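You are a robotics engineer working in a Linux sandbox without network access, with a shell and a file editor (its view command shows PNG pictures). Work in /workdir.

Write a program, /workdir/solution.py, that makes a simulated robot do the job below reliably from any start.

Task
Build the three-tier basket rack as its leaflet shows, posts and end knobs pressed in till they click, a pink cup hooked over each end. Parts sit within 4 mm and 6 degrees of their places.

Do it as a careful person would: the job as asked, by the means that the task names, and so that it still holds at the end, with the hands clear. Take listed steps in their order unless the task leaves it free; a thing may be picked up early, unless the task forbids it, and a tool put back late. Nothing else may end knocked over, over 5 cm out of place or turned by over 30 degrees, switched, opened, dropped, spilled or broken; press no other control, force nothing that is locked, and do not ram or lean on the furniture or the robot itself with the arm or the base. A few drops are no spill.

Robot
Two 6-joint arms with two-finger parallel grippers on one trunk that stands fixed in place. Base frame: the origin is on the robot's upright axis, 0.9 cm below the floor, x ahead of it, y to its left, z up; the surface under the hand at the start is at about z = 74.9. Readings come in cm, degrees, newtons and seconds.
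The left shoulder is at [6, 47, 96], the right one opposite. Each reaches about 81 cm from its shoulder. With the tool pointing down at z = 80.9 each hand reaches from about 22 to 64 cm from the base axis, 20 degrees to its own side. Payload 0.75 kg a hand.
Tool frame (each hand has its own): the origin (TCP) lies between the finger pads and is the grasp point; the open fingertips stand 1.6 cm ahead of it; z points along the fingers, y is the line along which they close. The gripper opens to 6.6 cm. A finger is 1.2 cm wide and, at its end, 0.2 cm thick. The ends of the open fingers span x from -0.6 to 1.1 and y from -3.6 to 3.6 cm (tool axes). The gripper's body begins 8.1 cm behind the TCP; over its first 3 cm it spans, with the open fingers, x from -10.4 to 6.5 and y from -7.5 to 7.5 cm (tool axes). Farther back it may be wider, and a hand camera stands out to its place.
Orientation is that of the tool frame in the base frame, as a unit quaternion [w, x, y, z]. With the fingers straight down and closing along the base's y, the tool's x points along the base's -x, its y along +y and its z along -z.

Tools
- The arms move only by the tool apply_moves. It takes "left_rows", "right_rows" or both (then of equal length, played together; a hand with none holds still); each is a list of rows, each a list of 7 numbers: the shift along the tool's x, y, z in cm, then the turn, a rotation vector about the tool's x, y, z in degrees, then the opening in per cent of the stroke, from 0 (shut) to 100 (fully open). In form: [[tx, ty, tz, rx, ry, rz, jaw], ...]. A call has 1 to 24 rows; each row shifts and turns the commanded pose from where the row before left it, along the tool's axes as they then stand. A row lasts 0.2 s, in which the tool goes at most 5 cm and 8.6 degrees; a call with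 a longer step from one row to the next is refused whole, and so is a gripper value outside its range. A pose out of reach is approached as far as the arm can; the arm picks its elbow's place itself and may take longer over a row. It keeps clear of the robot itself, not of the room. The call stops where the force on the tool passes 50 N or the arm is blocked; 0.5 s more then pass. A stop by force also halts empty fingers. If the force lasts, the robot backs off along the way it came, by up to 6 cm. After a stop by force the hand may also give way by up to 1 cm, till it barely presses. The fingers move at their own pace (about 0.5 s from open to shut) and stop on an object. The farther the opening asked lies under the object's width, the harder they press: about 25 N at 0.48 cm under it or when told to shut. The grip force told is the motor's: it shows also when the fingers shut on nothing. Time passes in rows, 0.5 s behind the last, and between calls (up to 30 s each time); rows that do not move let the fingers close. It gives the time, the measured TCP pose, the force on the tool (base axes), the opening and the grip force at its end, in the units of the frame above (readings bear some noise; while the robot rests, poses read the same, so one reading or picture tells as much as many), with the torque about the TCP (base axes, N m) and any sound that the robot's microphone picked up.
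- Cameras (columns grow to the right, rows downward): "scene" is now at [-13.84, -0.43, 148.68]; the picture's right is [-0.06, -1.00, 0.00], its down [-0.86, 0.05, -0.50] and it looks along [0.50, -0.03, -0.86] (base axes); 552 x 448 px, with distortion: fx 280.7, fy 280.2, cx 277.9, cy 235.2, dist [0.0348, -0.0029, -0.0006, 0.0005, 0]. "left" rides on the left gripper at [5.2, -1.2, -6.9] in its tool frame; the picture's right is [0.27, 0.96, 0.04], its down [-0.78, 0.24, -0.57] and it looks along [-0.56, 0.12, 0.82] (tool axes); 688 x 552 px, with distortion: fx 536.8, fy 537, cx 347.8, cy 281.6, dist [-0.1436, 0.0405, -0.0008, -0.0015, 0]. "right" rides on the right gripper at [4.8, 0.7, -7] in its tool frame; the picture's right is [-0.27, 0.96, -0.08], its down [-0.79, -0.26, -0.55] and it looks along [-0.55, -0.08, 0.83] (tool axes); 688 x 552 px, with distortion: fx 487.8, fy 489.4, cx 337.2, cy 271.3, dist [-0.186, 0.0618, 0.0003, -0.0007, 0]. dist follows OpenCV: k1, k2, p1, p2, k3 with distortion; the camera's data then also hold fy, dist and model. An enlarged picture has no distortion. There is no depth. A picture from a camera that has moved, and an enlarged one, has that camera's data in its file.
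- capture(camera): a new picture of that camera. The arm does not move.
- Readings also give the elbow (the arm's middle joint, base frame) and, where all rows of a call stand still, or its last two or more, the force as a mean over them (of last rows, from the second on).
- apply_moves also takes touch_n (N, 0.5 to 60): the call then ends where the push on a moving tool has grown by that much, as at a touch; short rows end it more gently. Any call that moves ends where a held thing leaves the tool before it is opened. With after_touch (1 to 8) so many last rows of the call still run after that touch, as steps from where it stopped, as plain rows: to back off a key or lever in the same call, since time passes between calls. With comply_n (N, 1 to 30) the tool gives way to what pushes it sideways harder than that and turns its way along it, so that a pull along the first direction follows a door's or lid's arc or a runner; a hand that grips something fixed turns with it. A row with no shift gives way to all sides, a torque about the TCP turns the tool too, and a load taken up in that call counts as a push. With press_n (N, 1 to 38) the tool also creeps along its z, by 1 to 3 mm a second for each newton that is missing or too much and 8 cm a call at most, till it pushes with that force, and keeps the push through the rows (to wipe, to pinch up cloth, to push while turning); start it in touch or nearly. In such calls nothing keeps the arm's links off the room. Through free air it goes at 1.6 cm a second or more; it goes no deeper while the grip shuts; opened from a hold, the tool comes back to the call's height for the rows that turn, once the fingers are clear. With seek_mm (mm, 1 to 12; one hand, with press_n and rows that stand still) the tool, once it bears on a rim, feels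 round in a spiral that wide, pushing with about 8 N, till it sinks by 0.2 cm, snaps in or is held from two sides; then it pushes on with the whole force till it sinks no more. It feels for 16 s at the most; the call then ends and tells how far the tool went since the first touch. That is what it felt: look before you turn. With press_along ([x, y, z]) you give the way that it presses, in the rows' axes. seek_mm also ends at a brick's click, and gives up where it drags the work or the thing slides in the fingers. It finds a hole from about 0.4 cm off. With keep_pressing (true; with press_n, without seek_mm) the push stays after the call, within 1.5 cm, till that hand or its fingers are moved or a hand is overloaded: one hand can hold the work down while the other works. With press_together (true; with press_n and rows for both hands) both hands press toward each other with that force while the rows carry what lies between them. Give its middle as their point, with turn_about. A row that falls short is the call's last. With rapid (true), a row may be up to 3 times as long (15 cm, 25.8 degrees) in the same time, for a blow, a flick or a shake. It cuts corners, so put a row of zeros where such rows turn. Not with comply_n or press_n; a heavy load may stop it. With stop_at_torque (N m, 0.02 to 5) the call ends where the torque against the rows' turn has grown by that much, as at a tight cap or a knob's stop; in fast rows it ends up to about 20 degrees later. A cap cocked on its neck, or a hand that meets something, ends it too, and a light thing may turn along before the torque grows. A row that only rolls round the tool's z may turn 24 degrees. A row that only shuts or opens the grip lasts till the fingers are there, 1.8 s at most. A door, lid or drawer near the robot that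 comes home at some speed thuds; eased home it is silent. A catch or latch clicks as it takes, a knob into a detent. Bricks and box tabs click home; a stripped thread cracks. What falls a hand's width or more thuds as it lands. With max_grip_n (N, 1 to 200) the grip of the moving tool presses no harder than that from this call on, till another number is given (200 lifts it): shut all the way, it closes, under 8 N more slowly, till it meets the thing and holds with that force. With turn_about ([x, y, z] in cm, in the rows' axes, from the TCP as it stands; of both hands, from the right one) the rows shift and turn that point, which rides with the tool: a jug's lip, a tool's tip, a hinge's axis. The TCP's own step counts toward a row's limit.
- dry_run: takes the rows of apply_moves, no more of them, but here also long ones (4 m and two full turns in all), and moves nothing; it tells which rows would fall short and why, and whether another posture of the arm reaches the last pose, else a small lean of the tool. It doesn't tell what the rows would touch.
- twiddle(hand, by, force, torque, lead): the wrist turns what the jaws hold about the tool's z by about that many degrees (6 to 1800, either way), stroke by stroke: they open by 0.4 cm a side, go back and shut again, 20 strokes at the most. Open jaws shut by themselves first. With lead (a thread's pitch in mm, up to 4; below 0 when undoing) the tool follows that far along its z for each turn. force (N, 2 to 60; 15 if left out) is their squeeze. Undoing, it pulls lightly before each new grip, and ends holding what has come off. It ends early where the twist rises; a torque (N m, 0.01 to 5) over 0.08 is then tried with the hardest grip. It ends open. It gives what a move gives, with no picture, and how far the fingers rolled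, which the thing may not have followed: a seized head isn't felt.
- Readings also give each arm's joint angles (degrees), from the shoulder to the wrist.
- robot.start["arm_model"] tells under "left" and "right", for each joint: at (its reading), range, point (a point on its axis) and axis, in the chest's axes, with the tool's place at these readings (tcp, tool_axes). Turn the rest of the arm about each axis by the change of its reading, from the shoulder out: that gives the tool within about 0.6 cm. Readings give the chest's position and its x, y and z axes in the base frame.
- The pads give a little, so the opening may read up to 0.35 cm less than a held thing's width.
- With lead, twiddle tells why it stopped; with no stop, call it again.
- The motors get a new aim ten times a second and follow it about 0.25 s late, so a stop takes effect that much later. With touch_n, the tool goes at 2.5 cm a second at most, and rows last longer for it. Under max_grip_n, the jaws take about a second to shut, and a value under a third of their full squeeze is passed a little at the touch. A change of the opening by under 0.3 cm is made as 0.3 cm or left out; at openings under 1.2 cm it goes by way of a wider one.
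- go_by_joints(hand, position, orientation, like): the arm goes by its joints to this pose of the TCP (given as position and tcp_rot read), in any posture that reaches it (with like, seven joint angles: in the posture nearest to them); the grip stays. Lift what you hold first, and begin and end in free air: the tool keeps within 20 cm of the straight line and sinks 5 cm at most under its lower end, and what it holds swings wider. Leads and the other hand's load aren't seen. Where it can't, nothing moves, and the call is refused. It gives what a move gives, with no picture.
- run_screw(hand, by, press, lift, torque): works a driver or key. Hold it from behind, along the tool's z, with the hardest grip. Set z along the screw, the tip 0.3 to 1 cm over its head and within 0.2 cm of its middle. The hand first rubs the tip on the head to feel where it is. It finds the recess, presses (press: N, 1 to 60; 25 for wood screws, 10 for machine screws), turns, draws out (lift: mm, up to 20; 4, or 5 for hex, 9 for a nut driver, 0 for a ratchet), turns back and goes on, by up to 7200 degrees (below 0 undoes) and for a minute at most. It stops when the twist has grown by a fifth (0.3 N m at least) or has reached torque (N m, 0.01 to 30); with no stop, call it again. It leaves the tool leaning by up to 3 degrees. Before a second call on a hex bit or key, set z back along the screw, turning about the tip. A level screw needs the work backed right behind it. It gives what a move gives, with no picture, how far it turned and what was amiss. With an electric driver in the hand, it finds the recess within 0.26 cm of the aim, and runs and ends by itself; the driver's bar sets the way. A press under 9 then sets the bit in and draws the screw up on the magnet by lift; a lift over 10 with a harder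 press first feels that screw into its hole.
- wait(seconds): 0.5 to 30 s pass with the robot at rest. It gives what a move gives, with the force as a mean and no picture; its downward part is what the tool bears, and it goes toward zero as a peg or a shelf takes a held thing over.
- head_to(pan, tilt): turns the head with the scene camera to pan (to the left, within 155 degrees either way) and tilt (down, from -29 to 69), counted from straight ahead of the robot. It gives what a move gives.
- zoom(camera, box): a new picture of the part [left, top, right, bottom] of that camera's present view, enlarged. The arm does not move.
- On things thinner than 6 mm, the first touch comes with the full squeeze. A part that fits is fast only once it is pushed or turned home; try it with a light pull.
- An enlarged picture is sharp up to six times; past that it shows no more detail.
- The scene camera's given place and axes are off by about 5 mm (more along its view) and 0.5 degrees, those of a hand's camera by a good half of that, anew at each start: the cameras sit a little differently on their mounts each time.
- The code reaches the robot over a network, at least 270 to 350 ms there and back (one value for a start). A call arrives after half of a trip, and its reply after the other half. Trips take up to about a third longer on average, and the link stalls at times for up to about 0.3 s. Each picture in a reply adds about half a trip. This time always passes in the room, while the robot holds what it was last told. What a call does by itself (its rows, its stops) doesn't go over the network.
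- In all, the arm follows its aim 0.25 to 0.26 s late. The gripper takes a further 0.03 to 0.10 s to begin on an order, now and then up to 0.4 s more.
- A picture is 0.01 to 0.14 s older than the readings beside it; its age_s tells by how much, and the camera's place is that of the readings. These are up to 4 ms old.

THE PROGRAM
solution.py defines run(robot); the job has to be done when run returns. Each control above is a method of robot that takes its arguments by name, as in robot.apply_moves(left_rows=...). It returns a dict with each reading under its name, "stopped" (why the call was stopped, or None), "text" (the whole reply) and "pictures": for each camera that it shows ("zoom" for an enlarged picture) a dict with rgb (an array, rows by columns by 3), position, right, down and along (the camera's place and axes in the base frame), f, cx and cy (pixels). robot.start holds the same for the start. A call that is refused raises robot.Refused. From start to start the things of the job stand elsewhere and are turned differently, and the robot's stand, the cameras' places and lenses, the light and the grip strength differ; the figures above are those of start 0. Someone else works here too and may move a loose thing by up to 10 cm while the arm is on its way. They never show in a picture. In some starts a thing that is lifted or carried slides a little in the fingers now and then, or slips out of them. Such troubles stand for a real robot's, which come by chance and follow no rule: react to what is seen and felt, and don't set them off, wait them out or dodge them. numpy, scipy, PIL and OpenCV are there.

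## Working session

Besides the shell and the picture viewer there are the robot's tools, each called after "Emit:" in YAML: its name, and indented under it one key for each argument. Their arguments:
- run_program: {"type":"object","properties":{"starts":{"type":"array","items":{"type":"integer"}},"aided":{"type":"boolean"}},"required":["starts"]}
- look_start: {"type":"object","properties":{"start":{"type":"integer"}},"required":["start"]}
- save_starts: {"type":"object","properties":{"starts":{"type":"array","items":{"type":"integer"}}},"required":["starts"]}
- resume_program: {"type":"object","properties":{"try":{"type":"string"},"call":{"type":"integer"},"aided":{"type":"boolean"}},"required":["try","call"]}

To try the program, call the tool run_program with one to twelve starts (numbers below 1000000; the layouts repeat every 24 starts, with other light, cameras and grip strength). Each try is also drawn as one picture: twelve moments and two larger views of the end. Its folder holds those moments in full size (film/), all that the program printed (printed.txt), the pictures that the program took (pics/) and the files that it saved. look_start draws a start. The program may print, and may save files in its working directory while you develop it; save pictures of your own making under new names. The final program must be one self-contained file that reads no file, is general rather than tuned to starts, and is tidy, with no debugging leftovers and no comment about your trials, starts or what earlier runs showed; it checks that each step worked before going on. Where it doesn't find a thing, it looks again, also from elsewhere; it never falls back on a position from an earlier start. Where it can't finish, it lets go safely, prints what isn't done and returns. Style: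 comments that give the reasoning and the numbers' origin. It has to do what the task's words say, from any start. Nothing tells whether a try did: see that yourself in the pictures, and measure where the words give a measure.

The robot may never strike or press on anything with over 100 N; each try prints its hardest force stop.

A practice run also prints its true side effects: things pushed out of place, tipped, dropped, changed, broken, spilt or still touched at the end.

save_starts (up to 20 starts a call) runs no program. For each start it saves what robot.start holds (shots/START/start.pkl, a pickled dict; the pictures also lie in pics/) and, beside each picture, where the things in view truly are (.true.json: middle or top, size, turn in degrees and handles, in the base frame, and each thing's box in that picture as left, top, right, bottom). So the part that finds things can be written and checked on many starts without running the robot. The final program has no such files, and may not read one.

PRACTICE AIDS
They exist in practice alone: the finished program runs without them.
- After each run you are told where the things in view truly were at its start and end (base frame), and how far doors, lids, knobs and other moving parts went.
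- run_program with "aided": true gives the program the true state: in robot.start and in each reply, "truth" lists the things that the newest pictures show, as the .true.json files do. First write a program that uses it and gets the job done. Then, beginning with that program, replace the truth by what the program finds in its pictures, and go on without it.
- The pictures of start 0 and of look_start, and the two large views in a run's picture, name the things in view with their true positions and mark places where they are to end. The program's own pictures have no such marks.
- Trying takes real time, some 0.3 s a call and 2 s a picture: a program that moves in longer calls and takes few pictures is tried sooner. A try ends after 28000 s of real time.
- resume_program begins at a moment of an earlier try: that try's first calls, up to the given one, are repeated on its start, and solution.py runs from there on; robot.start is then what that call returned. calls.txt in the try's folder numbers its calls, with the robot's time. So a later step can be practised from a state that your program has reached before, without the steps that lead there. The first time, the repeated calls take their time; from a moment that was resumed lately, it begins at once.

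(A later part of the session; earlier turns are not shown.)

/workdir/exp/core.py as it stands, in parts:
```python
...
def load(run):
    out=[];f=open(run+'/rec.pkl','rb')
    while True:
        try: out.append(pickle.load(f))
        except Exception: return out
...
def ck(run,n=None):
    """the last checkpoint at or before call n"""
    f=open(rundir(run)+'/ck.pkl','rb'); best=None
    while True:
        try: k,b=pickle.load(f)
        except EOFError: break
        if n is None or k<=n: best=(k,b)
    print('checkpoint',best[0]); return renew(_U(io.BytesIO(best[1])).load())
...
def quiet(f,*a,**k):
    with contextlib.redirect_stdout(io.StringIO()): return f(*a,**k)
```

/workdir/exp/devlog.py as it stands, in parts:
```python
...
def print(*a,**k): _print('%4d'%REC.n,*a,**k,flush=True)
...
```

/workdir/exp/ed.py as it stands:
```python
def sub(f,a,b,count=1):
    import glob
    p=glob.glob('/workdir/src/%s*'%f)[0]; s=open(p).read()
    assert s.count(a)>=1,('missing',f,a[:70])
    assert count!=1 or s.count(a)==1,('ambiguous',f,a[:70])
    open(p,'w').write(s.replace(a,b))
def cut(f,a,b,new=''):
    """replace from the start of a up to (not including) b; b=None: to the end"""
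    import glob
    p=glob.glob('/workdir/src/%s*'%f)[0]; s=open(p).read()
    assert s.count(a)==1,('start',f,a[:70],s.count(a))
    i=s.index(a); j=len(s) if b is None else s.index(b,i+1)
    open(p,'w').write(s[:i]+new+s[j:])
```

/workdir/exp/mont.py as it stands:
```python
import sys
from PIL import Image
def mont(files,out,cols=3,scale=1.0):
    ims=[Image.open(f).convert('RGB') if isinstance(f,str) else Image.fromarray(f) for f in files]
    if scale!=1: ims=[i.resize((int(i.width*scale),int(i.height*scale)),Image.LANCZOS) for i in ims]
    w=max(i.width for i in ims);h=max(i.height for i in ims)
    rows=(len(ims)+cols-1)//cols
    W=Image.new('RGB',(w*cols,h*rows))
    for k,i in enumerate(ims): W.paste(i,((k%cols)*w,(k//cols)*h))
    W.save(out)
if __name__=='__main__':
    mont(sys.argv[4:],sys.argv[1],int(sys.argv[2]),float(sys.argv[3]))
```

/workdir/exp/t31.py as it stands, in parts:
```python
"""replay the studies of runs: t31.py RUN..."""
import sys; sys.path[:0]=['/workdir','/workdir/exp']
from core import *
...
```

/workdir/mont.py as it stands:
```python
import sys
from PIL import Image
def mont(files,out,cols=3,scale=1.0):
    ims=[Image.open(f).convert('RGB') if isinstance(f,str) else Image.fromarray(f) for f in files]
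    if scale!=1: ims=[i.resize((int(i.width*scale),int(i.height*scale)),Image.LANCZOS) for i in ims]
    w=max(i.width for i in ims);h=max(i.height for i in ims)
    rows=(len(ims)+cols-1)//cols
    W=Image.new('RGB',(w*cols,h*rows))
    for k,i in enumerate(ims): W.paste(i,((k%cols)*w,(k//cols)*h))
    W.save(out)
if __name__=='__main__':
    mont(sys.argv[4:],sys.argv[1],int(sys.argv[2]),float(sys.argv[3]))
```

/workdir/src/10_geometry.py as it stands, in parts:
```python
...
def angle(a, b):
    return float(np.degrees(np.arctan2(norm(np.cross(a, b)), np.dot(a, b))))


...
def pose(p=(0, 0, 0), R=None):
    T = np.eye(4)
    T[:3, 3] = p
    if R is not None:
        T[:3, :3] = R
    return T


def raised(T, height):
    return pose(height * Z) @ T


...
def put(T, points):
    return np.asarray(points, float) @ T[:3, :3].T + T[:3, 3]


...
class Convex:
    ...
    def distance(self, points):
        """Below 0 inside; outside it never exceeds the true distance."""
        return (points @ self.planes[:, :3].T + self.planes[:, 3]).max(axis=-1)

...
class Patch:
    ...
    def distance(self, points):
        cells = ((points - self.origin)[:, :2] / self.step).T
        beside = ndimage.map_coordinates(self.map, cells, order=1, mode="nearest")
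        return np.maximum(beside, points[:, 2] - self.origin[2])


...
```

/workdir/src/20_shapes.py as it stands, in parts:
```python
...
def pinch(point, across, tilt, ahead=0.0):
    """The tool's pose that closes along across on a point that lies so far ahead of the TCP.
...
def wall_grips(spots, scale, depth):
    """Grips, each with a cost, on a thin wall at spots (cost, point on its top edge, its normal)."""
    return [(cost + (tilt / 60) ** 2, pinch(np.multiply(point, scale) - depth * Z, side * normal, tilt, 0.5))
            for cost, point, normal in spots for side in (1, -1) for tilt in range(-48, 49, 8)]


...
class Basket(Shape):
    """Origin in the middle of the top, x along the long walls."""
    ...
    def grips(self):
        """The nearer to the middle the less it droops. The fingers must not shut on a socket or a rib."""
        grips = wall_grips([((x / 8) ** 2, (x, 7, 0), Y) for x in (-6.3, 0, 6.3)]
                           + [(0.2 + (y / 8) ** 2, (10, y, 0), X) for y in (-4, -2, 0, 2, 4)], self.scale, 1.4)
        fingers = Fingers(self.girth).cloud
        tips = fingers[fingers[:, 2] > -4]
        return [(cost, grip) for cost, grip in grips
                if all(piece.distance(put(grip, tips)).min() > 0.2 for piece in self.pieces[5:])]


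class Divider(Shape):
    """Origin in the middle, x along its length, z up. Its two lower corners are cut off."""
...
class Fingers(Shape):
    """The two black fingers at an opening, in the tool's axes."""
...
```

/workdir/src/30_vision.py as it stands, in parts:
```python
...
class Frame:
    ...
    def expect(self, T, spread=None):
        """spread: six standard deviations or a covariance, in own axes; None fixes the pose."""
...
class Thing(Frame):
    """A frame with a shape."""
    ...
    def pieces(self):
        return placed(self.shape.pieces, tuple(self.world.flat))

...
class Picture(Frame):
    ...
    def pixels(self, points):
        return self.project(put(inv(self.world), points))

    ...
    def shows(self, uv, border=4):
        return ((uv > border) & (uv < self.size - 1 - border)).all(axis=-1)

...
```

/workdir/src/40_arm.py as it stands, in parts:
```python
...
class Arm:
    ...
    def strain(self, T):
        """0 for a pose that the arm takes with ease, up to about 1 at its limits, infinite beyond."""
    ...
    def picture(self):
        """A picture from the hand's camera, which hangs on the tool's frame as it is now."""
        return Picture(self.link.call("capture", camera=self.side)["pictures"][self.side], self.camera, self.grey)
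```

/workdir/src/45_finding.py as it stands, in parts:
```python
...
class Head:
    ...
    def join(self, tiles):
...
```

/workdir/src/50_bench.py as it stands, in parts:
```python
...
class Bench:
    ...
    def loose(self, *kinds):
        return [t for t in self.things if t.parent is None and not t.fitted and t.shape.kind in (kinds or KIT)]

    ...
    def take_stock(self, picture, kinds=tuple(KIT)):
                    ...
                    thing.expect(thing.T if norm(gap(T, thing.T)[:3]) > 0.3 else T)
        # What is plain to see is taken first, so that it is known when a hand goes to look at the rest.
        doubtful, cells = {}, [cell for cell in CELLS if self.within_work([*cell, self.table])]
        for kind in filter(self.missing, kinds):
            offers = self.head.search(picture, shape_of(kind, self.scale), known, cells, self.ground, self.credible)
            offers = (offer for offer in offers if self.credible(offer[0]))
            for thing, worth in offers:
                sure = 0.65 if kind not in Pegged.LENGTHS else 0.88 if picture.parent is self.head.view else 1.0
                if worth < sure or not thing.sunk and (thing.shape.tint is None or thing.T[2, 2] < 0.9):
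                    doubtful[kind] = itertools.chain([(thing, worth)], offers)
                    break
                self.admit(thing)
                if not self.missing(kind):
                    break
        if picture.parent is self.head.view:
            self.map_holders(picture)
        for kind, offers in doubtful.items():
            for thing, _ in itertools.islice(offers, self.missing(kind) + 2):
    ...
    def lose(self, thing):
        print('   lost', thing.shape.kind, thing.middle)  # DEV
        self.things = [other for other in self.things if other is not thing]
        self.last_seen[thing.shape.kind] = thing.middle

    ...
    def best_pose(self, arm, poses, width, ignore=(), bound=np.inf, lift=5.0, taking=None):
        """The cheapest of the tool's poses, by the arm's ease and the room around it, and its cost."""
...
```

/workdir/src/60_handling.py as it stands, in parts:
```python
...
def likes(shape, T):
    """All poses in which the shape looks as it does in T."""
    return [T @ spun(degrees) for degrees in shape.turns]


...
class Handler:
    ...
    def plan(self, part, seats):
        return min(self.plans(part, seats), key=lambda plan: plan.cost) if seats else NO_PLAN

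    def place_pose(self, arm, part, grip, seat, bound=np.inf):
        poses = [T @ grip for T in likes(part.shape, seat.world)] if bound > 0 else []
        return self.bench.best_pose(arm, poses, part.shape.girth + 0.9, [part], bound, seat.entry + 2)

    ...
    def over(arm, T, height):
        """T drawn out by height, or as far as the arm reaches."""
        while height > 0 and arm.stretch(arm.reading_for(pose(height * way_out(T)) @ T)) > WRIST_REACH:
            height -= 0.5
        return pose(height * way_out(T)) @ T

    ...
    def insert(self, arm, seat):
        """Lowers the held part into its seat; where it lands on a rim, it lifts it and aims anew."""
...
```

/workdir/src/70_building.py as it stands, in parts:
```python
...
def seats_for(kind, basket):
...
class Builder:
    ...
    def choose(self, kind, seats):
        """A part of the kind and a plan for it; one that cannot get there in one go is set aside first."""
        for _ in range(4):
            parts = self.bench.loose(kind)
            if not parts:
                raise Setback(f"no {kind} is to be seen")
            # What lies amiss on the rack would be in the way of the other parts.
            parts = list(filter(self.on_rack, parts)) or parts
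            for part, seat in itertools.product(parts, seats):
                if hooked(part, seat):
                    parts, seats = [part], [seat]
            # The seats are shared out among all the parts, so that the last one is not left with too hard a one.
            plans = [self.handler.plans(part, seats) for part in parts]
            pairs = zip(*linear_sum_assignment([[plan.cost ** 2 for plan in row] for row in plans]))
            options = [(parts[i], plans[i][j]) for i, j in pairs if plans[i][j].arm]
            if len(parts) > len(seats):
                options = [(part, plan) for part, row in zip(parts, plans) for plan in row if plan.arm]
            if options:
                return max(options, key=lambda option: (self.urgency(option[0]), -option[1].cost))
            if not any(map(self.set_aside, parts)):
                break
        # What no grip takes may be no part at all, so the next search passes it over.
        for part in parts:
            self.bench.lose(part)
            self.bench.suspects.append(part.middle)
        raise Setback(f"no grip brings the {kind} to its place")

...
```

```bash
cd /workdir; ls shots | tr '\n' ' '; ls shots/8 shots/8/pics; cat > /tmp/b.py <<'E'
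import json,glob,pickle
for d in sorted(glob.glob('shots/*'),key=lambda p:int(p.split('/')[1])):
    f=glob.glob(d+'/**/*scene*.true.json',recursive=True)
    if not f: continue
    t=json.load(open(f[0]))
    if d=='shots/8': print(str(t)[:600])
    things=t if isinstance(t,list) else t.get('things',t)
    print(d,[(x['name'][:12],[round(v,1) for v in x.get('middle',[0,0])[:2]],round(x.get('turn',0))) for x in things if 'basket' in x['name']])
s=pickle.load(open('shots/8/start.pkl','rb'))
print(s['arm_model']['right'])
E
python3 /tmp/b.py; sed -n 1,112p src/40_arm.py
```

```text
0 1 10 11 12 13 14 15 16 17 18 19 2 20 21 22 23 24 29 3 4 48 5 6 7 8 9 shots/8:
pics
start.pkl

shots/8/pics:
000_left.json
000_left.png
000_left.true.json
000_right.json
000_right.png
000_right.true.json
000_scene.json
000_scene.png
000_scene.true.json
shots/0 [('purple rack ', [0, 0], 0), ('green rack b', [0, 0], 0), ('blue rack ba', [0, 0], 0)]
shots/1 [('purple rack ', [0, 0], 0), ('green rack b', [0, 0], 0), ('blue rack ba', [0, 0], 0)]
shots/2 [('purple rack ', [0, 0], 0), ('green rack b', [0, 0], 0), ('blue rack ba', [0, 0], 0)]
shots/3 [('purple rack ', [0, 0], 0), ('green rack b', [0, 0], 0), ('blue rack ba', [0, 0], 0)]
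shots/4 [('purple rack ', [0, 0], 0), ('green rack b', [0, 0], 0), ('blue rack ba', [0, 0], 0)]
shots/5 [('purple rack ', [0, 0], 0), ('green rack b', [0, 0], 0), ('blue rack ba', [0, 0], 0)]
shots/6 [('purple rack ', [0, 0], 0), ('green rack b', [0, 0], 0), ('blue rack ba', [0, 0], 0)]
shots/7 [('purple rack ', [0, 0], 0), ('green rack b', [0, 0], 0), ('blue rack ba', [0, 0], 0)]
{'time_s': 0.0, 'things': [{'name': 'purple rack basket', 'centre': [54.1, 5.0, 76.5], 'size': [21.8, 16.0, 4.6], 'yaw': -85.0, 'tilt': 0, 'foot_top_z': [74.2, 78.8], 'box': [226, 246, 285, 286]}, {'name': 'green rack basket', 'centre': [59.6, 30.9, 76.1], 'size': [21.8, 16.0, 3.9], 'yaw': 98.0, 'tilt': 0, 'foot_top_z': [74.2, 78.0], 'box': [158, 237, 219, 280]}, {'name': 'blue rack basket', 'centre': [74.8, -22.8, 76.0], 'size': [21.8, 16.0, 3.9], 'yaw': -156.0, 'tilt': 4, 'foot_top_z': [73.2, 78.9], 'box': [305, 215, 343, 242]}, {'name': 'yellow divider', 'centre': [42.4, -19.1, 76.6], 'size
shots/8 [('purple rack ', [0, 0], 0), ('green rack b', [0, 0], 0), ('blue rack ba', [0, 0], 0)]
shots/9 [('purple rack ', [0, 0], 0), ('green rack b', [0, 0], 0), ('blue rack ba', [0, 0], 0)]
shots/10 [('purple rack ', [0, 0], 0), ('green rack b', [0, 0], 0), ('blue rack ba', [0, 0], 0)]
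shots/11 [('purple rack ', [0, 0], 0), ('green rack b', [0, 0], 0), ('blue rack ba', [0, 0], 0)]
shots/12 [('purple rack ', [0, 0], 0), ('green rack b', [0, 0], 0), ('blue rack ba', [0, 0], 0)]
shots/13 [('purple rack ', [0, 0], 0), ('green rack b', [0, 0], 0), ('blue rack ba', [0, 0], 0)]
shots/14 [('purple rack ', [0, 0], 0), ('green rack b', [0, 0], 0), ('blue rack ba', [0, 0], 0)]
shots/15 [('purple rack ', [0, 0], 0), ('green rack b', [0, 0], 0), ('blue rack ba', [0, 0], 0)]
shots/16 [('purple rack ', [0, 0], 0), ('green rack b', [0, 0], 0), ('blue rack ba', [0, 0], 0)]
shots/17 [('purple rack ', [0, 0], 0), ('green rack b', [0, 0], 0), ('blue rack ba', [0, 0], 0)]
shots/18 [('purple rack ', [0, 0], 0), ('green rack b', [0, 0], 0), ('blue rack ba', [0, 0], 0)]
shots/19 [('purple rack ', [0, 0], 0), ('green rack b', [0, 0], 0), ('blue rack ba', [0, 0], 0)]
shots/20 [('purple rack ', [0, 0], 0), ('green rack b', [0, 0], 0), ('blue rack ba', [0, 0], 0)]
shots/21 [('purple rack ', [0, 0], 0), ('green rack b', [0, 0], 0), ('blue rack ba', [0, 0], 0)]
shots/22 [('purple rack ', [0, 0], 0), ('green rack b', [0, 0], 0), ('blue rack ba', [0, 0], 0)]
shots/23 [('purple rack ', [0, 0], 0), ('green rack b', [0, 0], 0), ('blue rack ba', [0, 0], 0)]
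shots/24 [('purple rack ', [0, 0], 0), ('green rack b', [0, 0], 0), ('blue rack ba', [0, 0], 0)]
shots/29 [('purple rack ', [0, 0], 0), ('green rack b', [0, 0], 0), ('blue rack ba', [0, 0], 0)]
shots/48 [('purple rack ', [0, 0], 0), ('green rack b', [0, 0], 0), ('blue rack ba', [0, 0], 0)]
{'at': [60.81, 19.35, 0.0, 66.61, 0.09, 94.7, 60.85], 'range': [[-175.0, 175.0], [-104.0, 70.0], [0.0, 0.0], [2.0, 178.0], [-175.0, 175.0], [-105.0, 126.0], [-175.0, 175.0]], 'point': [[6.0, -47.0, -4.8], [6.0, -47.0, 0.0], [6.0, -47.0, 0.0], [13.59, -33.42, 26.33], [23.32, -16.0, 27.74], [28.18, -7.29, 28.45], [28.11, -7.39, 17.97]], 'axis': [[0.0, 0.0, 1.0], [-0.873, 0.4877, 0.0], [0.0, 0.0, 0.0], [-0.873, 0.4877, 0.0], [0.4865, 0.8708, 0.0705], [-0.873, 0.4876, 0.0016], [-0.007, -0.0092, -0.9999]], 'slides': [False, False, False, False, False, False, False], 'tcp': [28.05, -7.48, 8.47], 'tool_axes': [[-1.0, 0.0015, 0.0062], [0.0014, 1.0, -0.0092], [-0.0062, -0.0092, -0.9999]]}
# ----------------------------------------------------------------------------
# The robot: its link and its arms.
# ----------------------------------------------------------------------------

STROKE = 6.6
# Lengths and limits (less a margin) of the arm that robot.start["arm_model"] describes.
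# Its upper arm is cranked, so the elbow is straight at a reading of CRANK.
UPPER_ARM, FOREARM, HAND, CRANK = 30.59, 30.0, 20.0, 11.31
JOINT_LOW = np.array([-120, -70, 0, -100, 14, -168])
JOINT_HIGH = np.array([120, 66, 160, 100, 120, 168])
# Farther from the shoulder the wrist has so little lever on the elbow that the
# elbow's friction alone reads as a force near the robot's stop at 50 N.
WRIST_REACH = 58.3
DOWN = np.diag([-1.0, 1.0, -1.0])
# What may be off in an arm, and by how much (degrees or cm): each joint's zero, the
# shoulder's place, the two long links, the lean of the base, and the tool's own pose.
FLAW_SPREAD = np.array([1, 0.6, 0.6, 2.5, 1.5, 2] + [0.4] * 3 + [0.1] * 2 + [0.3] * 2 + [0.2] * 3 + [0.5] * 3)
# What those flaws leave unexplained of the tool's pose.
PLAY = np.array([0.04, 0.04, 0.04, 0.12, 0.12, 0.12])
# How far each joint trails its aim by friction (degrees, at 50 cm of reach) and how stiff
# it is (N m per radian), as its readings show when it goes to and fro and when it presses.
FRICTION = np.array([0.12, 1.05, 0.4, 0.15, 0.2, 0.2])
STIFFNESS = np.array([43, 230, 200, 12, 32, 12])


def way_out(T):
    """Upward, but square to the way the fingers close, so that they pass what lies between them."""
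    return unit(Z - T[2, 1] * T[:3, 1])


class Setback(Exception):
    """A step did not work; it may when it is begun anew."""


class Link:
    """The robot, with its latest readings and, by ear, the number of push fits that are home."""

    def __init__(self, robot):
        self.robot, self.state = robot, robot.start
        self.clicks = 0

    def call(self, name, **arguments):
        try:
            reply = getattr(self.robot, name)(**arguments)
        except self.robot.Refused as refusal:
            raise Setback(f"{name} was refused: {refusal}") from None
        if "left_position" in reply:
            self.state = reply
        heard = str(reply.get("heard"))
        self.clicks += heard.count("snap") + heard.count("click") - heard.count("pop")
        return reply


class Arm:
    """One arm. Poses are true ones in the world unless they are called readings or aims."""

    def __init__(self, link, side):
        self.link, self.side = link, side
        start = link.robot.start
        self.sign = 1 if side == "left" else -1
        self.shoulder = np.array(start["arm_model"][side]["point"][1]) + start["chest position"]
        self.aim, self.opening = self.reading(), STROKE
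        self.slack, self.astray = np.zeros(6), True
        self.grey = None
        self.flaws = Flaws(FLAW_SPREAD)
        self.tool = Thing(Fingers(self.width), self.aim)
        self.camera = Picture(start["pictures"][side])
        self.camera.parent = self.tool
        # The task gives the hand cameras' error as some 3 mm and 0.3 degrees.
        self.camera.expect(inv(self.aim) @ self.camera.T, [0.2, 0.2, 0.3, 0.25, 0.25, 0.3])
        lens = put(self.camera.T, -1.2 * Z)
        self.body = Thing(Shape("hand", 1.0, [
            corners((-3.4, 3.4), (-7.5, 7.5), (-11.1, -8.1)), corners((-11.2, -3), (-2.4, 2.4), (-14.5, -9.5)),
            corners((-3.3, 3.3), (-3.3, 3.3), (-23, -11)), put(self.camera.T, corners((-1, 1), (-1, 1), (-2.2, -0.2)))
        ], []), pose(), parent=self.tool)
        self.body_balls = np.array([[x, y, -9.6, 1.8] for x in (-1.7, 1.7) for y in (-6, -3, 0, 3, 6)]
                                   + [[0, 0, z, 3.4] for z in (-13.5, -17, -20)]
                                   + [[-8.4, 0, -11.9, 3.3], [*lens, 1.7]])
        self.forearm = Shape("forearm", 1.0, [lathe([(4.5, 0), (4.5, FOREARM)])], [])
        self.finger_cloud = Fingers(1.0).cloud
        self.home = pose([28, 44 * self.sign, 113], DOWN)
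        self.held = None
        self.refresh()

    # --- readings

    def reading(self):
        w, x, y, z = self.link.state[self.side + "_tcp_rot"]
        return pose(self.link.state[self.side + "_position"], Rotation.from_quat([x, y, z, w]).as_matrix())

    @property
    def width(self):
        return self.link.state[self.side + "_width"]

    @property
    def force(self):
        return np.array(self.link.state[self.side + "_wrist_force"])

    @property
    def lead(self):
        """How far the aim lies above the tool; it shrinks when the tool meets something below."""
        return self.aim[2, 3] - self.reading()[2, 3]

    @property
    def at_home(self):
        return norm((self.aim - self.home)[:3, 3]) < 3

    def refresh(self):
        self.tool.shape = Fingers(self.width)
        self.tool.expect(self.corrected(self.reading()))

    # --- kinematics: waist, shoulder, elbow, forearm roll, wrist pitch, wrist roll
```

```bash
cd /workdir
cat > /tmp/b.py <<'E'
import json,glob,pickle
for d in sorted(glob.glob('shots/*'),key=lambda p:int(p.split('/')[1])):
    f=glob.glob(d+'/**/*scene*.true.json',recursive=True)
    t=json.load(open(f[0]))
    print(d,[(x['name'][:5],x['centre'][:2],round(x['yaw']),x['tilt']) for x in t['things'] if 'basket' in x['name']])
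E
python3 /tmp/b.py; grep -h "TAKE blue" -A8 runs/016_start8/log.txt | cut -c1-200
cat > /tmp/a.py <<'E'
import sys; sys.path[:0]=['/workdir','/workdir/exp']
from core import *
run='025_start32'
b=ck(run,681); B=b.bench; H=b.handler
blue=[t for t in B.things if t.shape.kind=='blue'][0]; sh=blue.shape
seat=seats_for('blue',b.baskets['green'])[0]
arm=B.arms[1]
fingers = Fingers(sh.girth).cloud
tips = fingers[fingers[:, 2] > -4]
G=wall_grips([((x / 8) ** 2, (x, 7, 0), Y) for x in (-7,-6.3,-5.7,-5.2,-1.5, 0,1.5,5.2,5.7, 6.3,7)]+ [(0.2 + (y / 8) ** 2, (10, y, 0), X) for y in (-4, -2, 0, 2, 4)], sh.scale, 1.4)
for c,g in G:
        for T in likes(blue.shape,blue.world):
            P=T@g; st=arm.strain(P)
            if st<20:
                print(round(c,2),g[:3,3],g[:3,2],'strain',round(st,2),round(arm.strain(raised(P,5)),2),'pick',round(B.best_pose(arm,[P],2.3,taking=blue)[0],2),'place',round(H.place_pose(arm,blue,g,seat)[0],2),'sock',round(min(p.distance(put(g,tips)).min() for p in sh.pieces[5:9]),2),'rib',round(min(p.distance(put(g,tips)).min() for p in sh.pieces[9:]),2))
E
python3 /tmp/a.py
```

```text
shots/0 [('purpl', [53.5, -0.3], -76, 0), ('green', [59.8, 29.5], -92, 0), ('blue ', [64.6, -26.1], 93, 0)]
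shots/1 [('purpl', [56.6, 0.9], -83, 0), ('green', [60.5, 26.2], 89, 0), ('blue ', [74.9, -28.4], -58, 0)]
shots/2 [('purpl', [60.9, -4.5], -93, 0), ('green', [69.9, 20.3], 88, 0), ('blue ', [67.9, -30.6], 85, 0)]
shots/3 [('purpl', [55.7, -7.2], -98, 0), ('green', [64.2, 17.5], 79, 0), ('blue ', [72.7, -37.9], 43, 4)]
shots/4 [('purpl', [59.7, -6.9], -91, 0), ('green', [68.1, -43.2], 96, 0), ('blue ', [68.4, 18.7], -89, 0)]
shots/5 [('purpl', [57.9, -3.4], -95, 0), ('green', [65.3, 21.0], -88, 0), ('blue ', [73.6, -34.7], 178, 0)]
shots/6 [('purpl', [53.6, 4.1], -87, 0), ('green', [70.1, -21.2], -115, 0), ('blue ', [57.7, 31.4], -82, 0)]
shots/7 [('purpl', [52.2, -2.7], -81, 0), ('green', [67.9, -33.1], 109, 0), ('blue ', [60.4, 22.6], -89, 0)]
shots/8 [('purpl', [54.1, 5.0], -85, 0), ('green', [59.6, 30.9], 98, 0), ('blue ', [74.8, -22.8], -156, 4)]
shots/9 [('purpl', [53.7, -2.8], -91, 0), ('green', [64.9, -40.5], -85, 0), ('blue ', [63.0, 22.3], 86, 0)]
shots/10 [('purpl', [53.9, -0.3], -86, 0), ('green', [70.4, -26.4], 7, 0), ('blue ', [59.8, 26.1], 97, 0)]
shots/11 [('purpl', [52.5, -5.7], -91, 0), ('green', [58.8, 17.6], 82, 0), ('blue ', [66.9, -33.7], 170, 0)]
shots/12 [('purpl', [56.3, -1.1], -85, 0), ('green', [59.6, 27.8], 100, 0), ('blue ', [72.1, -31.7], 70, 0)]
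shots/13 [('purpl', [53.3, -12.2], -76, 0), ('green', [61.0, 15.4], 91, 0), ('blue ', [64.6, -42.8], -92, 0)]
shots/14 [('purpl', [54.7, 1.7], -83, 0), ('green', [58.7, 29.2], 95, 0), ('blue ', [64.9, -25.2], 95, 0)]
shots/15 [('purpl', [56.0, -6.8], -106, 0), ('green', [63.3, 19.9], 99, 0), ('blue ', [73.4, -38.3], 176, 5)]
shots/16 [('purpl', [55.3, 1.2], -84, 0), ('green', [73.9, -29.2], -122, 0), ('blue ', [62.6, 29.2], -83, 0)]
shots/17 [('purpl', [51.9, -3.1], -90, 0), ('green', [69.0, -40.3], -150, 0), ('blue ', [60.4, 24.0], 90, 0)]
shots/18 [('purpl', [54.4, 2.1], -74, 0), ('green', [60.9, 29.4], 96, 0), ('blue ', [66.1, -25.9], 92, 0)]
shots/19 [('purpl', [55.0, -8.6], -96, 0), ('green', [66.5, -39.2], 4, 0), ('blue ', [64.0, 17.2], 82, 0)]
shots/20 [('purpl', [53.3, -3.6], -92, 0), ('green', [65.4, -36.4], 114, 0), ('blue ', [60.9, 20.8], -96, 0)]
shots/21 [('purpl', [54.8, -6.6], -95, 0), ('green', [69.9, -38.2], -61, 0), ('blue ', [58.4, 19.6], -75, 0)]
shots/22 [('purpl', [57.1, -4.2], -97, 0), ('green', [67.1, -35.1], -87, 0), ('blue ', [64.4, 22.9], 85, 0)]
shots/23 [('purpl', [59.3, -4.7], -79, 0), ('green', [74.1, -34.6], 95, 0), ('blue ', [65.9, 21.9], -97, 0)]
shots/24 [('purpl', [53.5, -0.3], -76, 0), ('green', [59.8, 29.5], -92, 0), ('blue ', [64.6, -26.1], 93, 0)]
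shots/29 [('purpl', [57.9, -3.4], -95, 0), ('green', [65.3, 21.0], -88, 0), ('blue ', [73.6, -34.7], 178, 0)]
shots/48 [('purpl', [53.5, -0.3], -76, 0), ('green', [59.8, 29.5], -92, 0), ('blue ', [64.6, -26.1], 93, 0)]
 715 TAKE blue t=1445.1 right cost 1.61 open 2.3 tilt 36 [ 75.4  -22.5   75.91] -> [27.71  1.28 96.9 ] [24. 58. 57.  2. 28. -1.]
 719    seen [-0.13  0.12  0.04] [-0.16 -0.14  0.04] [(0.61, 197), (0.86, 257)]
 724    at pick [-0.02  0.07  0.11] [0.11 0.08 0.04] [-2.  -0.1  4.3]
 725    shut 0.2 0.29
 726    lifted [ 0.06 -0.18  1.96] [-0.11  0.2   0.07] [12.9  7.1 -8.5]
 731    held [ 0.09  0.04 -0.62  0.38  3.03  0.05] [(0.27, 66), (1.0, 264)]
 731    rack [ 0.02 -0.    0.06] [(0.61, 18), (0.76, 126)]
 734    held [-0.01  0.01 -0.01  0.09 -0.01  0.  ] [(0.3, 68), (0.98, 268)]
 734    rack [ 0.01  0.   -0.  ] [(0.4, 15), (0.7, 110)]
checkpoint 638
1.41 [-6.94  6.77 -0.84] [ 0.74  0.   -0.67] strain 0.95 0.39 pick inf place 0.2 sock -0.58 rib 2.06
1.21 [-6.86  6.77 -0.82] [ 0.64  0.   -0.77] strain 0.13 0.03 pick inf place 0.09 sock -0.38 rib 2.15
1.05 [-6.78  6.77 -0.82] [ 0.53  0.   -0.85] strain 0.58 0.64 pick 1.08 place 0.04 sock -0.24 rib 2.25
1.26 [-6.27  6.77 -0.84] [ 0.74  0.   -0.67] strain 0.78 0.3 pick inf place 0.2 sock -0.56 rib 1.38
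1.06 [-6.19  6.77 -0.82] [ 0.64  0.   -0.77] strain 0.22 0.12 pick 0.69 place 0.09 sock -0.15 rib 1.47
0.9 [-6.11  6.77 -0.82] [ 0.53  0.   -0.85] strain 0.86 0.94 pick 1.01 place 0.04 sock 0.13 rib 1.57
1.15 [-5.69  6.77 -0.84] [ 0.74  0.   -0.67] strain 0.64 0.22 pick inf place 0.19 sock -0.28 rib 0.8
0.95 [-5.61  6.77 -0.82] [ 0.64  0.   -0.77] strain 0.31 0.24 pick 0.39 place 0.09 sock 0.05 rib 0.89
1.06 [-5.2   6.77 -0.84] [ 0.74  0.   -0.67] strain 0.53 0.16 pick inf place 0.19 sock -0.09 rib 0.32
0.87 [-5.12  6.77 -0.82] [ 0.64  0.   -0.77] strain 0.41 0.37 pick 0.54 place 0.09 sock 0.22 rib 0.4
0.87 [ 5.58  6.77 -1.21] [-0.64  0.   -0.77] strain 0.8 0.76 pick 1.24 place 0.14 sock 0.2 rib 0.08
1.06 [ 5.6   6.77 -1.29] [-0.74  0.   -0.67] strain 0.46 0.12 pick inf place 0.18 sock -0.35 rib 0.04
1.06 [ 5.2   6.77 -0.84] [-0.74  0.   -0.67] strain 0.5 0.2 pick inf place 0.17 sock -0.09 rib 0.32
0.87 [ 5.12  6.77 -0.82] [-0.64  0.   -0.77] strain 0.98 0.98 pick 1.12 place 0.1 sock 0.22 rib 0.4
0.95 [ 6.07  6.77 -1.21] [-0.64  0.   -0.77] strain 0.64 0.57 pick 1.18 place 0.14 sock 0.01 rib 0.57
1.15 [ 6.09  6.77 -1.29] [-0.74  0.   -0.67] strain 0.37 0.05 pick inf place 0.18 sock -0.36 rib 0.52
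1.15 [ 5.69  6.77 -0.84] [-0.74  0.   -0.67] strain 0.4 0.11 pick inf place 0.17 sock -0.28 rib 0.8
0.95 [ 5.61  6.77 -0.82] [-0.64  0.   -0.77] strain 0.76 0.76 pick 0.86 place 0.1 sock 0.05 rib 0.89
1.06 [ 6.65  6.77 -1.21] [-0.64  0.   -0.77] strain 0.49 0.38 pick inf place 0.14 sock -0.39 rib 1.15
1.26 [ 6.67  6.77 -1.29] [-0.74  0.   -0.67] strain 0.27 0.04 pick inf place 0.18 sock -0.47 rib 1.1
1.26 [ 6.27  6.77 -0.84] [-0.74  0.   -0.67] strain 0.3 0.04 pick inf place 0.17 sock -0.56 rib 1.38
1.06 [ 6.19  6.77 -0.82] [-0.64  0.   -0.77] strain 0.57 0.54 pick 1.05 place 0.1 sock -0.15 rib 1.47
1.21 [ 7.32  6.77 -1.21] [-0.64  0.   -0.77] strain 0.34 0.21 pick inf place 0.14 sock -0.42 rib 1.82
1.41 [ 7.34  6.77 -1.29] [-0.74  0.   -0.67] strain 0.3 0.07 pick inf place 0.18 sock -0.74 rib 1.78
1.41 [ 6.94  6.77 -0.84] [-0.74  0.   -0.67] strain 0.23 0.04 pick inf place 0.18 sock -0.58 rib 2.06
1.21 [ 6.86  6.77 -0.82] [-0.64  0.   -0.77] strain 0.4 0.33 pick inf place 0.1 sock -0.38 rib 2.15
```

```bash
cd /workdir; cat exp/ed.py; cat > /tmp/p.py <<'E'
import sys; sys.path.insert(0,'/workdir/exp')
from ed import *
cut('20','        """The nearer to the middle the less it droops.','        fingers = Fingers(self.girth).cloud','''        """The nearer to the middle the less it droops. The fingers must not shut on a socket or a rib."""
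        # They reach 2.5 cm past the top edge, which they cross midway between those.
        spots = [((x / 8) ** 2, (x, 7, 0), Y) for x in (-6.5, 0, 6.5)]
        spots += [(0.2 + (y / 8) ** 2, (10, y, 0), X) for y in (-3.6, -1.8, 0, 1.8, 3.6)]
        grips = [(cost + (tilt / 60) ** 2, pinch(np.multiply(point, self.scale), side * normal, tilt, -0.9))
                 for cost, point, normal in spots for side in (1, -1) for tilt in range(-48, 49, 6)]
''')
E
python3 /tmp/p.py; grep -n "def grips" -A14 src/20_shapes.py | head -20
cat > /tmp/a.py <<'E'
import sys; sys.path[:0]=['/workdir','/workdir/exp']
from core import *
import os
sh=Basket('blue',.96)
fingers = Fingers(sh.girth).cloud
tips = fingers[fingers[:, 2] > -4]
G=sh.grips(); print(len(G))
for c,g in G:
    if g[0,3]<-4 and g[1,3]>6: print(round(c,2),g[:3,3],g[:3,2],g[1,1],'sock',round(min(p.distance(put(g,tips)).min() for p in sh.pieces[5:9]),2),'rib',round(min(p.distance(put(g,tips)).min() for p in sh.pieces[9:]),2))
E
python3 /tmp/a.py; ls runs
```

```text
def sub(f,a,b,count=1):
    import glob
    p=glob.glob('/workdir/src/%s*'%f)[0]; s=open(p).read()
    assert s.count(a)>=1,('missing',f,a[:70])
    assert count!=1 or s.count(a)==1,('ambiguous',f,a[:70])
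    open(p,'w').write(s.replace(a,b))
def cut(f,a,b,new=''):
    """replace from the start of a up to (not including) b; b=None: to the end"""
    import glob
    p=glob.glob('/workdir/src/%s*'%f)[0]; s=open(p).read()
    assert s.count(a)==1,('start',f,a[:70],s.count(a))
    i=s.index(a); j=len(s) if b is None else s.index(b,i+1)
    open(p,'w').write(s[:i]+new+s[j:])
129:    def grips(self):
130-        """The nearer to the middle the less it droops. The fingers must not shut on a socket or a rib."""
131-        # They reach 2.5 cm past the top edge, which they cross midway between those.
132-        spots = [((x / 8) ** 2, (x, 7, 0), Y) for x in (-6.5, 0, 6.5)]
133-        spots += [(0.2 + (y / 8) ** 2, (10, y, 0), X) for y in (-3.6, -1.8, 0, 1.8, 3.6)]
134-        grips = [(cost + (tilt / 60) ** 2, pinch(np.multiply(point, self.scale), side * normal, tilt, -0.9))
135-                 for cost, point, normal in spots for side in (1, -1) for tilt in range(-48, 49, 6)]
136-        fingers = Fingers(self.girth).cloud
137-        tips = fingers[fingers[:, 2] > -4]
138-        return [(cost, grip) for cost, grip in grips
139-                if all(piece.distance(put(grip, tips)).min() > 0.2 for piece in self.pieces[5:])]
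140-
141-
142-class Divider(Shape):
143-    """Origin in the middle, x along its length, z up. Its two lower corners are cut off."""
--
161:    def grips(self):
162-        return wall_grips([((x / 6) ** 2, (x, 0, 1.9), Y) for x in (0, 2, 4)], self.scale, 0.55)
163-
164-    def buried(self, points):
234
1.02 [-5.47  6.72 -0.55] [ 0.59  0.   -0.81] 1.0 sock 0.33 rib 0.87
0.91 [-5.53  6.72 -0.63] [ 0.5   0.   -0.87] 1.0 sock 0.47 rib 1.07
0.82 [-5.6   6.72 -0.7 ] [ 0.41  0.   -0.91] 1.0 sock 0.6 rib 1.29
0.75 [-5.68  6.72 -0.76] [ 0.31  0.   -0.95] 1.0 sock 0.65 rib 1.44
0.7 [-5.76  6.72 -0.82] [ 0.21  0.   -0.98] 1.0 sock 0.78 rib 1.31
0.67 [-5.85  6.72 -0.86] [ 0.1   0.   -0.99] 1.0 sock 0.89 rib 1.18
0.66 [-5.94  6.72 -0.9 ] [ 0.  0. -1.] 1.0 sock 0.97 rib 1.08
0.67 [-6.04  6.72 -0.93] [-0.1   0.   -0.99] 1.0 sock 1.02 rib 0.99
0.7 [-6.13  6.72 -0.94] [-0.21  0.   -0.98] 1.0 sock 0.94 rib 0.92
0.75 [-6.23  6.72 -0.95] [-0.31  0.   -0.95] 1.0 sock 0.71 rib 0.76
0.82 [-6.33  6.72 -0.94] [-0.41  0.   -0.91] 1.0 sock 0.5 rib 0.62
0.91 [-6.43  6.72 -0.93] [-0.5   0.   -0.87] 1.0 sock 0.31 rib 0.55
1.15 [-7.07  6.72 -0.47] [-0.67  0.   -0.74] -1.0 sock 0.28 rib 0.44
1.02 [-7.01  6.72 -0.55] [-0.59  0.   -0.81] -1.0 sock 0.46 rib 0.46
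0.91 [-6.95  6.72 -0.63] [-0.5   0.   -0.87] -1.0 sock 0.66 rib 0.58
0.82 [-6.88  6.72 -0.7 ] [-0.41  0.   -0.91] -1.0 sock 0.87 rib 0.77
0.75 [-6.8   6.72 -0.76] [-0.31  0.   -0.95] -1.0 sock 1.1 rib 0.87
0.7 [-6.72  6.72 -0.82] [-0.21  0.   -0.98] -1.0 sock 1.09 rib 0.94
0.67 [-6.63  6.72 -0.86] [-0.1   0.   -0.99] -1.0 sock 1.04 rib 1.04
0.66 [-6.54  6.72 -0.9 ] [ 0.  0. -1.] -1.0 sock 0.93 rib 1.2
0.67 [-6.44  6.72 -0.93] [ 0.1   0.   -0.99] -1.0 sock 0.77 rib 1.29
0.7 [-6.35  6.72 -0.94] [ 0.21  0.   -0.98] -1.0 sock 0.69 rib 1.36
0.75 [-6.25  6.72 -0.95] [ 0.31  0.   -0.95] -1.0 sock 0.64 rib 1.12
0.82 [-6.15  6.72 -0.94] [ 0.41  0.   -0.91] -1.0 sock 0.46 rib 0.91
0.91 [-6.05  6.72 -0.93] [ 0.5   0.   -0.87] -1.0 sock 0.28 rib 0.71
1.02 [-5.95  6.72 -0.9 ] [ 0.59  0.   -0.81] -1.0 sock 0.22 rib 0.53
016_start0
016_start1
016_start10
016_start12
016_start13
016_start19
016_start3
016_start4
016_start5
016_start7
016_start8
016_start9
017_start9
018_start9
019_start9
020_start14
020_start15
020_start16
020_start17
020_start21
020_start22
020_start23
020_start26
020_start28
020_start31
020_start35
020_start44
021_start14
021_start17
021_start24
021_start25
021_start27
021_start28
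021_start31
021_start33
021_start34
021_start38
021_start40
021_start45
022_start28
023_start25
023_start29
023_start30
023_start32
023_start33
023_start36
023_start37
023_start39
023_start42
023_start43
023_start46
023_start47
024_start33
025_start25
025_start29
025_start30
025_start32
025_start33
025_start36
025_start37
025_start39
025_start42
025_start43
```

```bash
cd /workdir; cat > /tmp/p.py <<'E'
import sys; sys.path.insert(0,'/workdir/exp')
from ed import *
cut('20','        """The nearer to the middle the less it droops.','class Divider(Shape)','''        """The nearer to the middle the less it droops. The fingers must not shut on a socket or a rib."""
        spots = [((x / 8) ** 2, (x, 7, 0), Y) for x in (-6.4, -6, 0, 6, 6.4)]
        spots += [(0.2 + (y / 8) ** 2, (10, y, 0), X) for y in (-3.4, -1.7, 0, 1.7, 3.4)]
        fingers = Fingers(self.girth).cloud
        for (cost, point, normal), side, tilt in itertools.product(spots, (1, -1), range(-48, 49, 6)):
            # However they lean, they reach 2.5 cm past the wall's top edge.
            grip = pinch(np.multiply(point, self.scale), side * normal, tilt, -0.9)
            room = min(piece.distance(put(grip, fingers[fingers[:, 2] > -4])).min() for piece in self.pieces[5:])
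            if room > 0.15:
                yield cost + max(0, 0.6 - room), grip


''')
sub('50','''                if worth < sure or not thing.sunk and (thing.shape.tint is None or thing.T[2, 2] < 0.9):
''','''                # One corner does not tell which of its walls is the long one.
                cut_off = not picture.shows(picture.pixels(put(thing.T, thing.shape.points))).all()
                if worth < sure or cut_off or not thing.sunk and (thing.shape.tint is None or thing.T[2, 2] < 0.9):
''')
sub('70','''        # What no grip takes may be no part at all, so the next search passes it over.
        for part in parts:
            self.bench.lose(part)
            self.bench.suspects.append(part.middle)
''','''        # Something small that no grip takes may be no part at all, so the next search passes it over.
        for part in parts:
            self.bench.lose(part)
            self.bench.suspects += [part.middle] * (kind not in Basket.COLOURS)
''')
E
python3 /tmp/p.py
cat > exp/t32.py <<'E'
"""reach margins of the baskets in all layouts"""
import sys; sys.path[:0]=['/workdir','/workdir/exp']
from core import *
import os
seen={}
for r in sorted(os.listdir('/workdir/runs'),reverse=True):
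    if r[:3] in('025','021','020','016'): seen.setdefault(int(r.split('start')[1])%24,r)
for k,r in sorted(seen.items()):
    if k%2!=int(sys.argv[1]): continue
    n,_=pickle.load(open('/workdir/runs/'+r+'/ck.pkl','rb'))
    b=quiet(ck,r,n); B=b.bench; H=b.handler
    B.things=[t for t in B.things if t.shape.kind not in('divider',)]
    out=[]
    base=Thing(Basket('purple',B.scale),b.site.T); s1=seats_for('green',base)[0]; s2=seats_for('blue',Thing(base.shape,s1.world))[0]
    for kind,seat in (('purple',b.site),('green',s1),('blue',s2)):
        t=B.loose(kind)[0]; T=t.T.copy(); res=[]; t0=time.time()
        for d in ([0,0,0],[1,0,-1],[1,0,1],[2,0,0]):
            t.expect(pose(d)@T); p=H.plan(t,[seat]); res.append(f'{p.cost:.1f}'+(f'/{angle(p.pick[:3,2],-Z):.0f}' if p.arm else ''))
            if p.cost<0.5: break
        B.things.remove(t); out.append(kind[0]+' '+' '.join(res)+f' ({(time.time()-t0)/len(res):.1f}s)')
    print(k,r,' | '.join(out),flush=True)
E
python3 exp/t32.py 0 > /tmp/o0 2>&1 & python3 exp/t32.py 1 > /tmp/o1 2>&1; wait; sort -n /tmp/o0 /tmp/o1
```

```text
0 021_start24 p 0.8/30 1.0/30 1.0/30 1.3/30 (2.5s) | g 0.3/6 (1.0s) | b 0.1/18 (0.2s)
1 025_start25 p 0.8/30 1.0/30 1.1/30 1.3/36 (2.0s) | g 0.3/18 (1.0s) | b 1.9/30 2.3/36 2.3/30 6.0 (0.4s)
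2 020_start26 p 0.9/30 1.2/30 1.2/30 1.5/30 (1.3s) | g 0.8/30 0.7/30 0.7/30 0.9/30 (0.5s) | b 0.3/18 (0.5s)
3 021_start27 p 0.3/12 (0.6s) | g 0.3/24 (0.6s) | b 0.5/22 0.7/22 0.6/28 0.7/27 (0.7s)
4 021_start28 p 0.3/24 (0.7s) | g 0.1/0 (0.3s) | b 0.3/24 (0.5s)
5 025_start29 p 0.5/24 (1.0s) | g 0.3/24 (0.7s) | b 0.8/30 1.0/36 0.7/24 0.8/30 (0.7s)
6 025_start30 p 0.4/18 (1.1s) | g 0.6/24 1.0/30 0.7/30 0.9/30 (0.8s) | b 0.2/18 (0.7s)
7 021_start31 p 0.5/18 0.6/24 0.6/24 0.7/24 (2.3s) | g 0.4/24 (0.8s) | b 0.0/6 (0.4s)
8 025_start32 p 0.4/18 (1.6s) | g 0.0/6 (0.7s) | b 1.4/38 1.7/38 1.5/38 1.8/44 (0.3s)
9 025_start33 p 0.4/18 (1.6s) | g 0.1/0 (0.3s) | b 0.3/24 (0.9s)
10 021_start34 p 0.5/30 0.6/30 0.7/30 0.8/30 (2.6s) | g 0.6/36 0.9/30 0.6/24 0.7/24 (0.4s) | b 0.3/6 (1.1s)
11 020_start35 p 0.3/12 (0.9s) | g 0.2/6 (0.5s) | b 0.1/24 (0.3s)
12 025_start36 p 0.8/30 1.0/30 1.1/30 1.3/36 (2.4s) | g 0.2/12 (0.7s) | b 0.5/18 0.7/30 0.5/24 (0.7s)
13 025_start37 p 0.1/6 (0.4s) | g 0.1/24 (0.3s) | b 0.1/12 (0.3s)
14 021_start38 p 0.7/30 0.8/30 0.9/30 1.1/30 (2.7s) | g 0.3/18 (1.0s) | b 0.1/18 (0.2s)
15 025_start39 p 0.3/12 (0.6s) | g 0.3/18 (0.6s) | b 0.7/19 0.7/25 0.8/25 0.9/25 (0.4s)
16 021_start40 p 0.4/24 (1.3s) | g 0.7/24 1.1/18 0.7/30 1.0/36 (0.8s) | b 0.0/6 (0.4s)
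17 021_start17 p 0.4/18 (1.9s) | g 0.0/24 (0.2s) | b 0.0/6 (0.4s)
18 025_start42 p 0.8/6 1.1/12 0.8/6 1.0/18 (3.0s) | g 0.0/6 (0.6s) | b 0.2/18 (0.4s)
19 025_start43 p 0.3/6 (0.8s) | g 0.0/24 (0.3s) | b 0.3/24 (0.6s)
20 020_start44 p 0.4/18 (1.9s) | g 0.1/0 (0.3s) | b 0.2/6 (0.8s)
21 021_start45 p 0.4/18 (1.2s) | g 0.3/24 (0.4s) | b 0.0/6 (0.4s)
22 020_start22 p 0.6/24 0.7/24 0.7/24 0.9/24 (1.7s) | g 0.3/24 (0.8s) | b 0.3/24 (0.9s)
23 020_start23 p 1.2/30 1.5/30 1.6/30 1.9/36 (1.2s) | g 1.0/36 1.1/42 0.9/42 1.2/42 (0.3s) | b 0.4/24 (0.5s)
```

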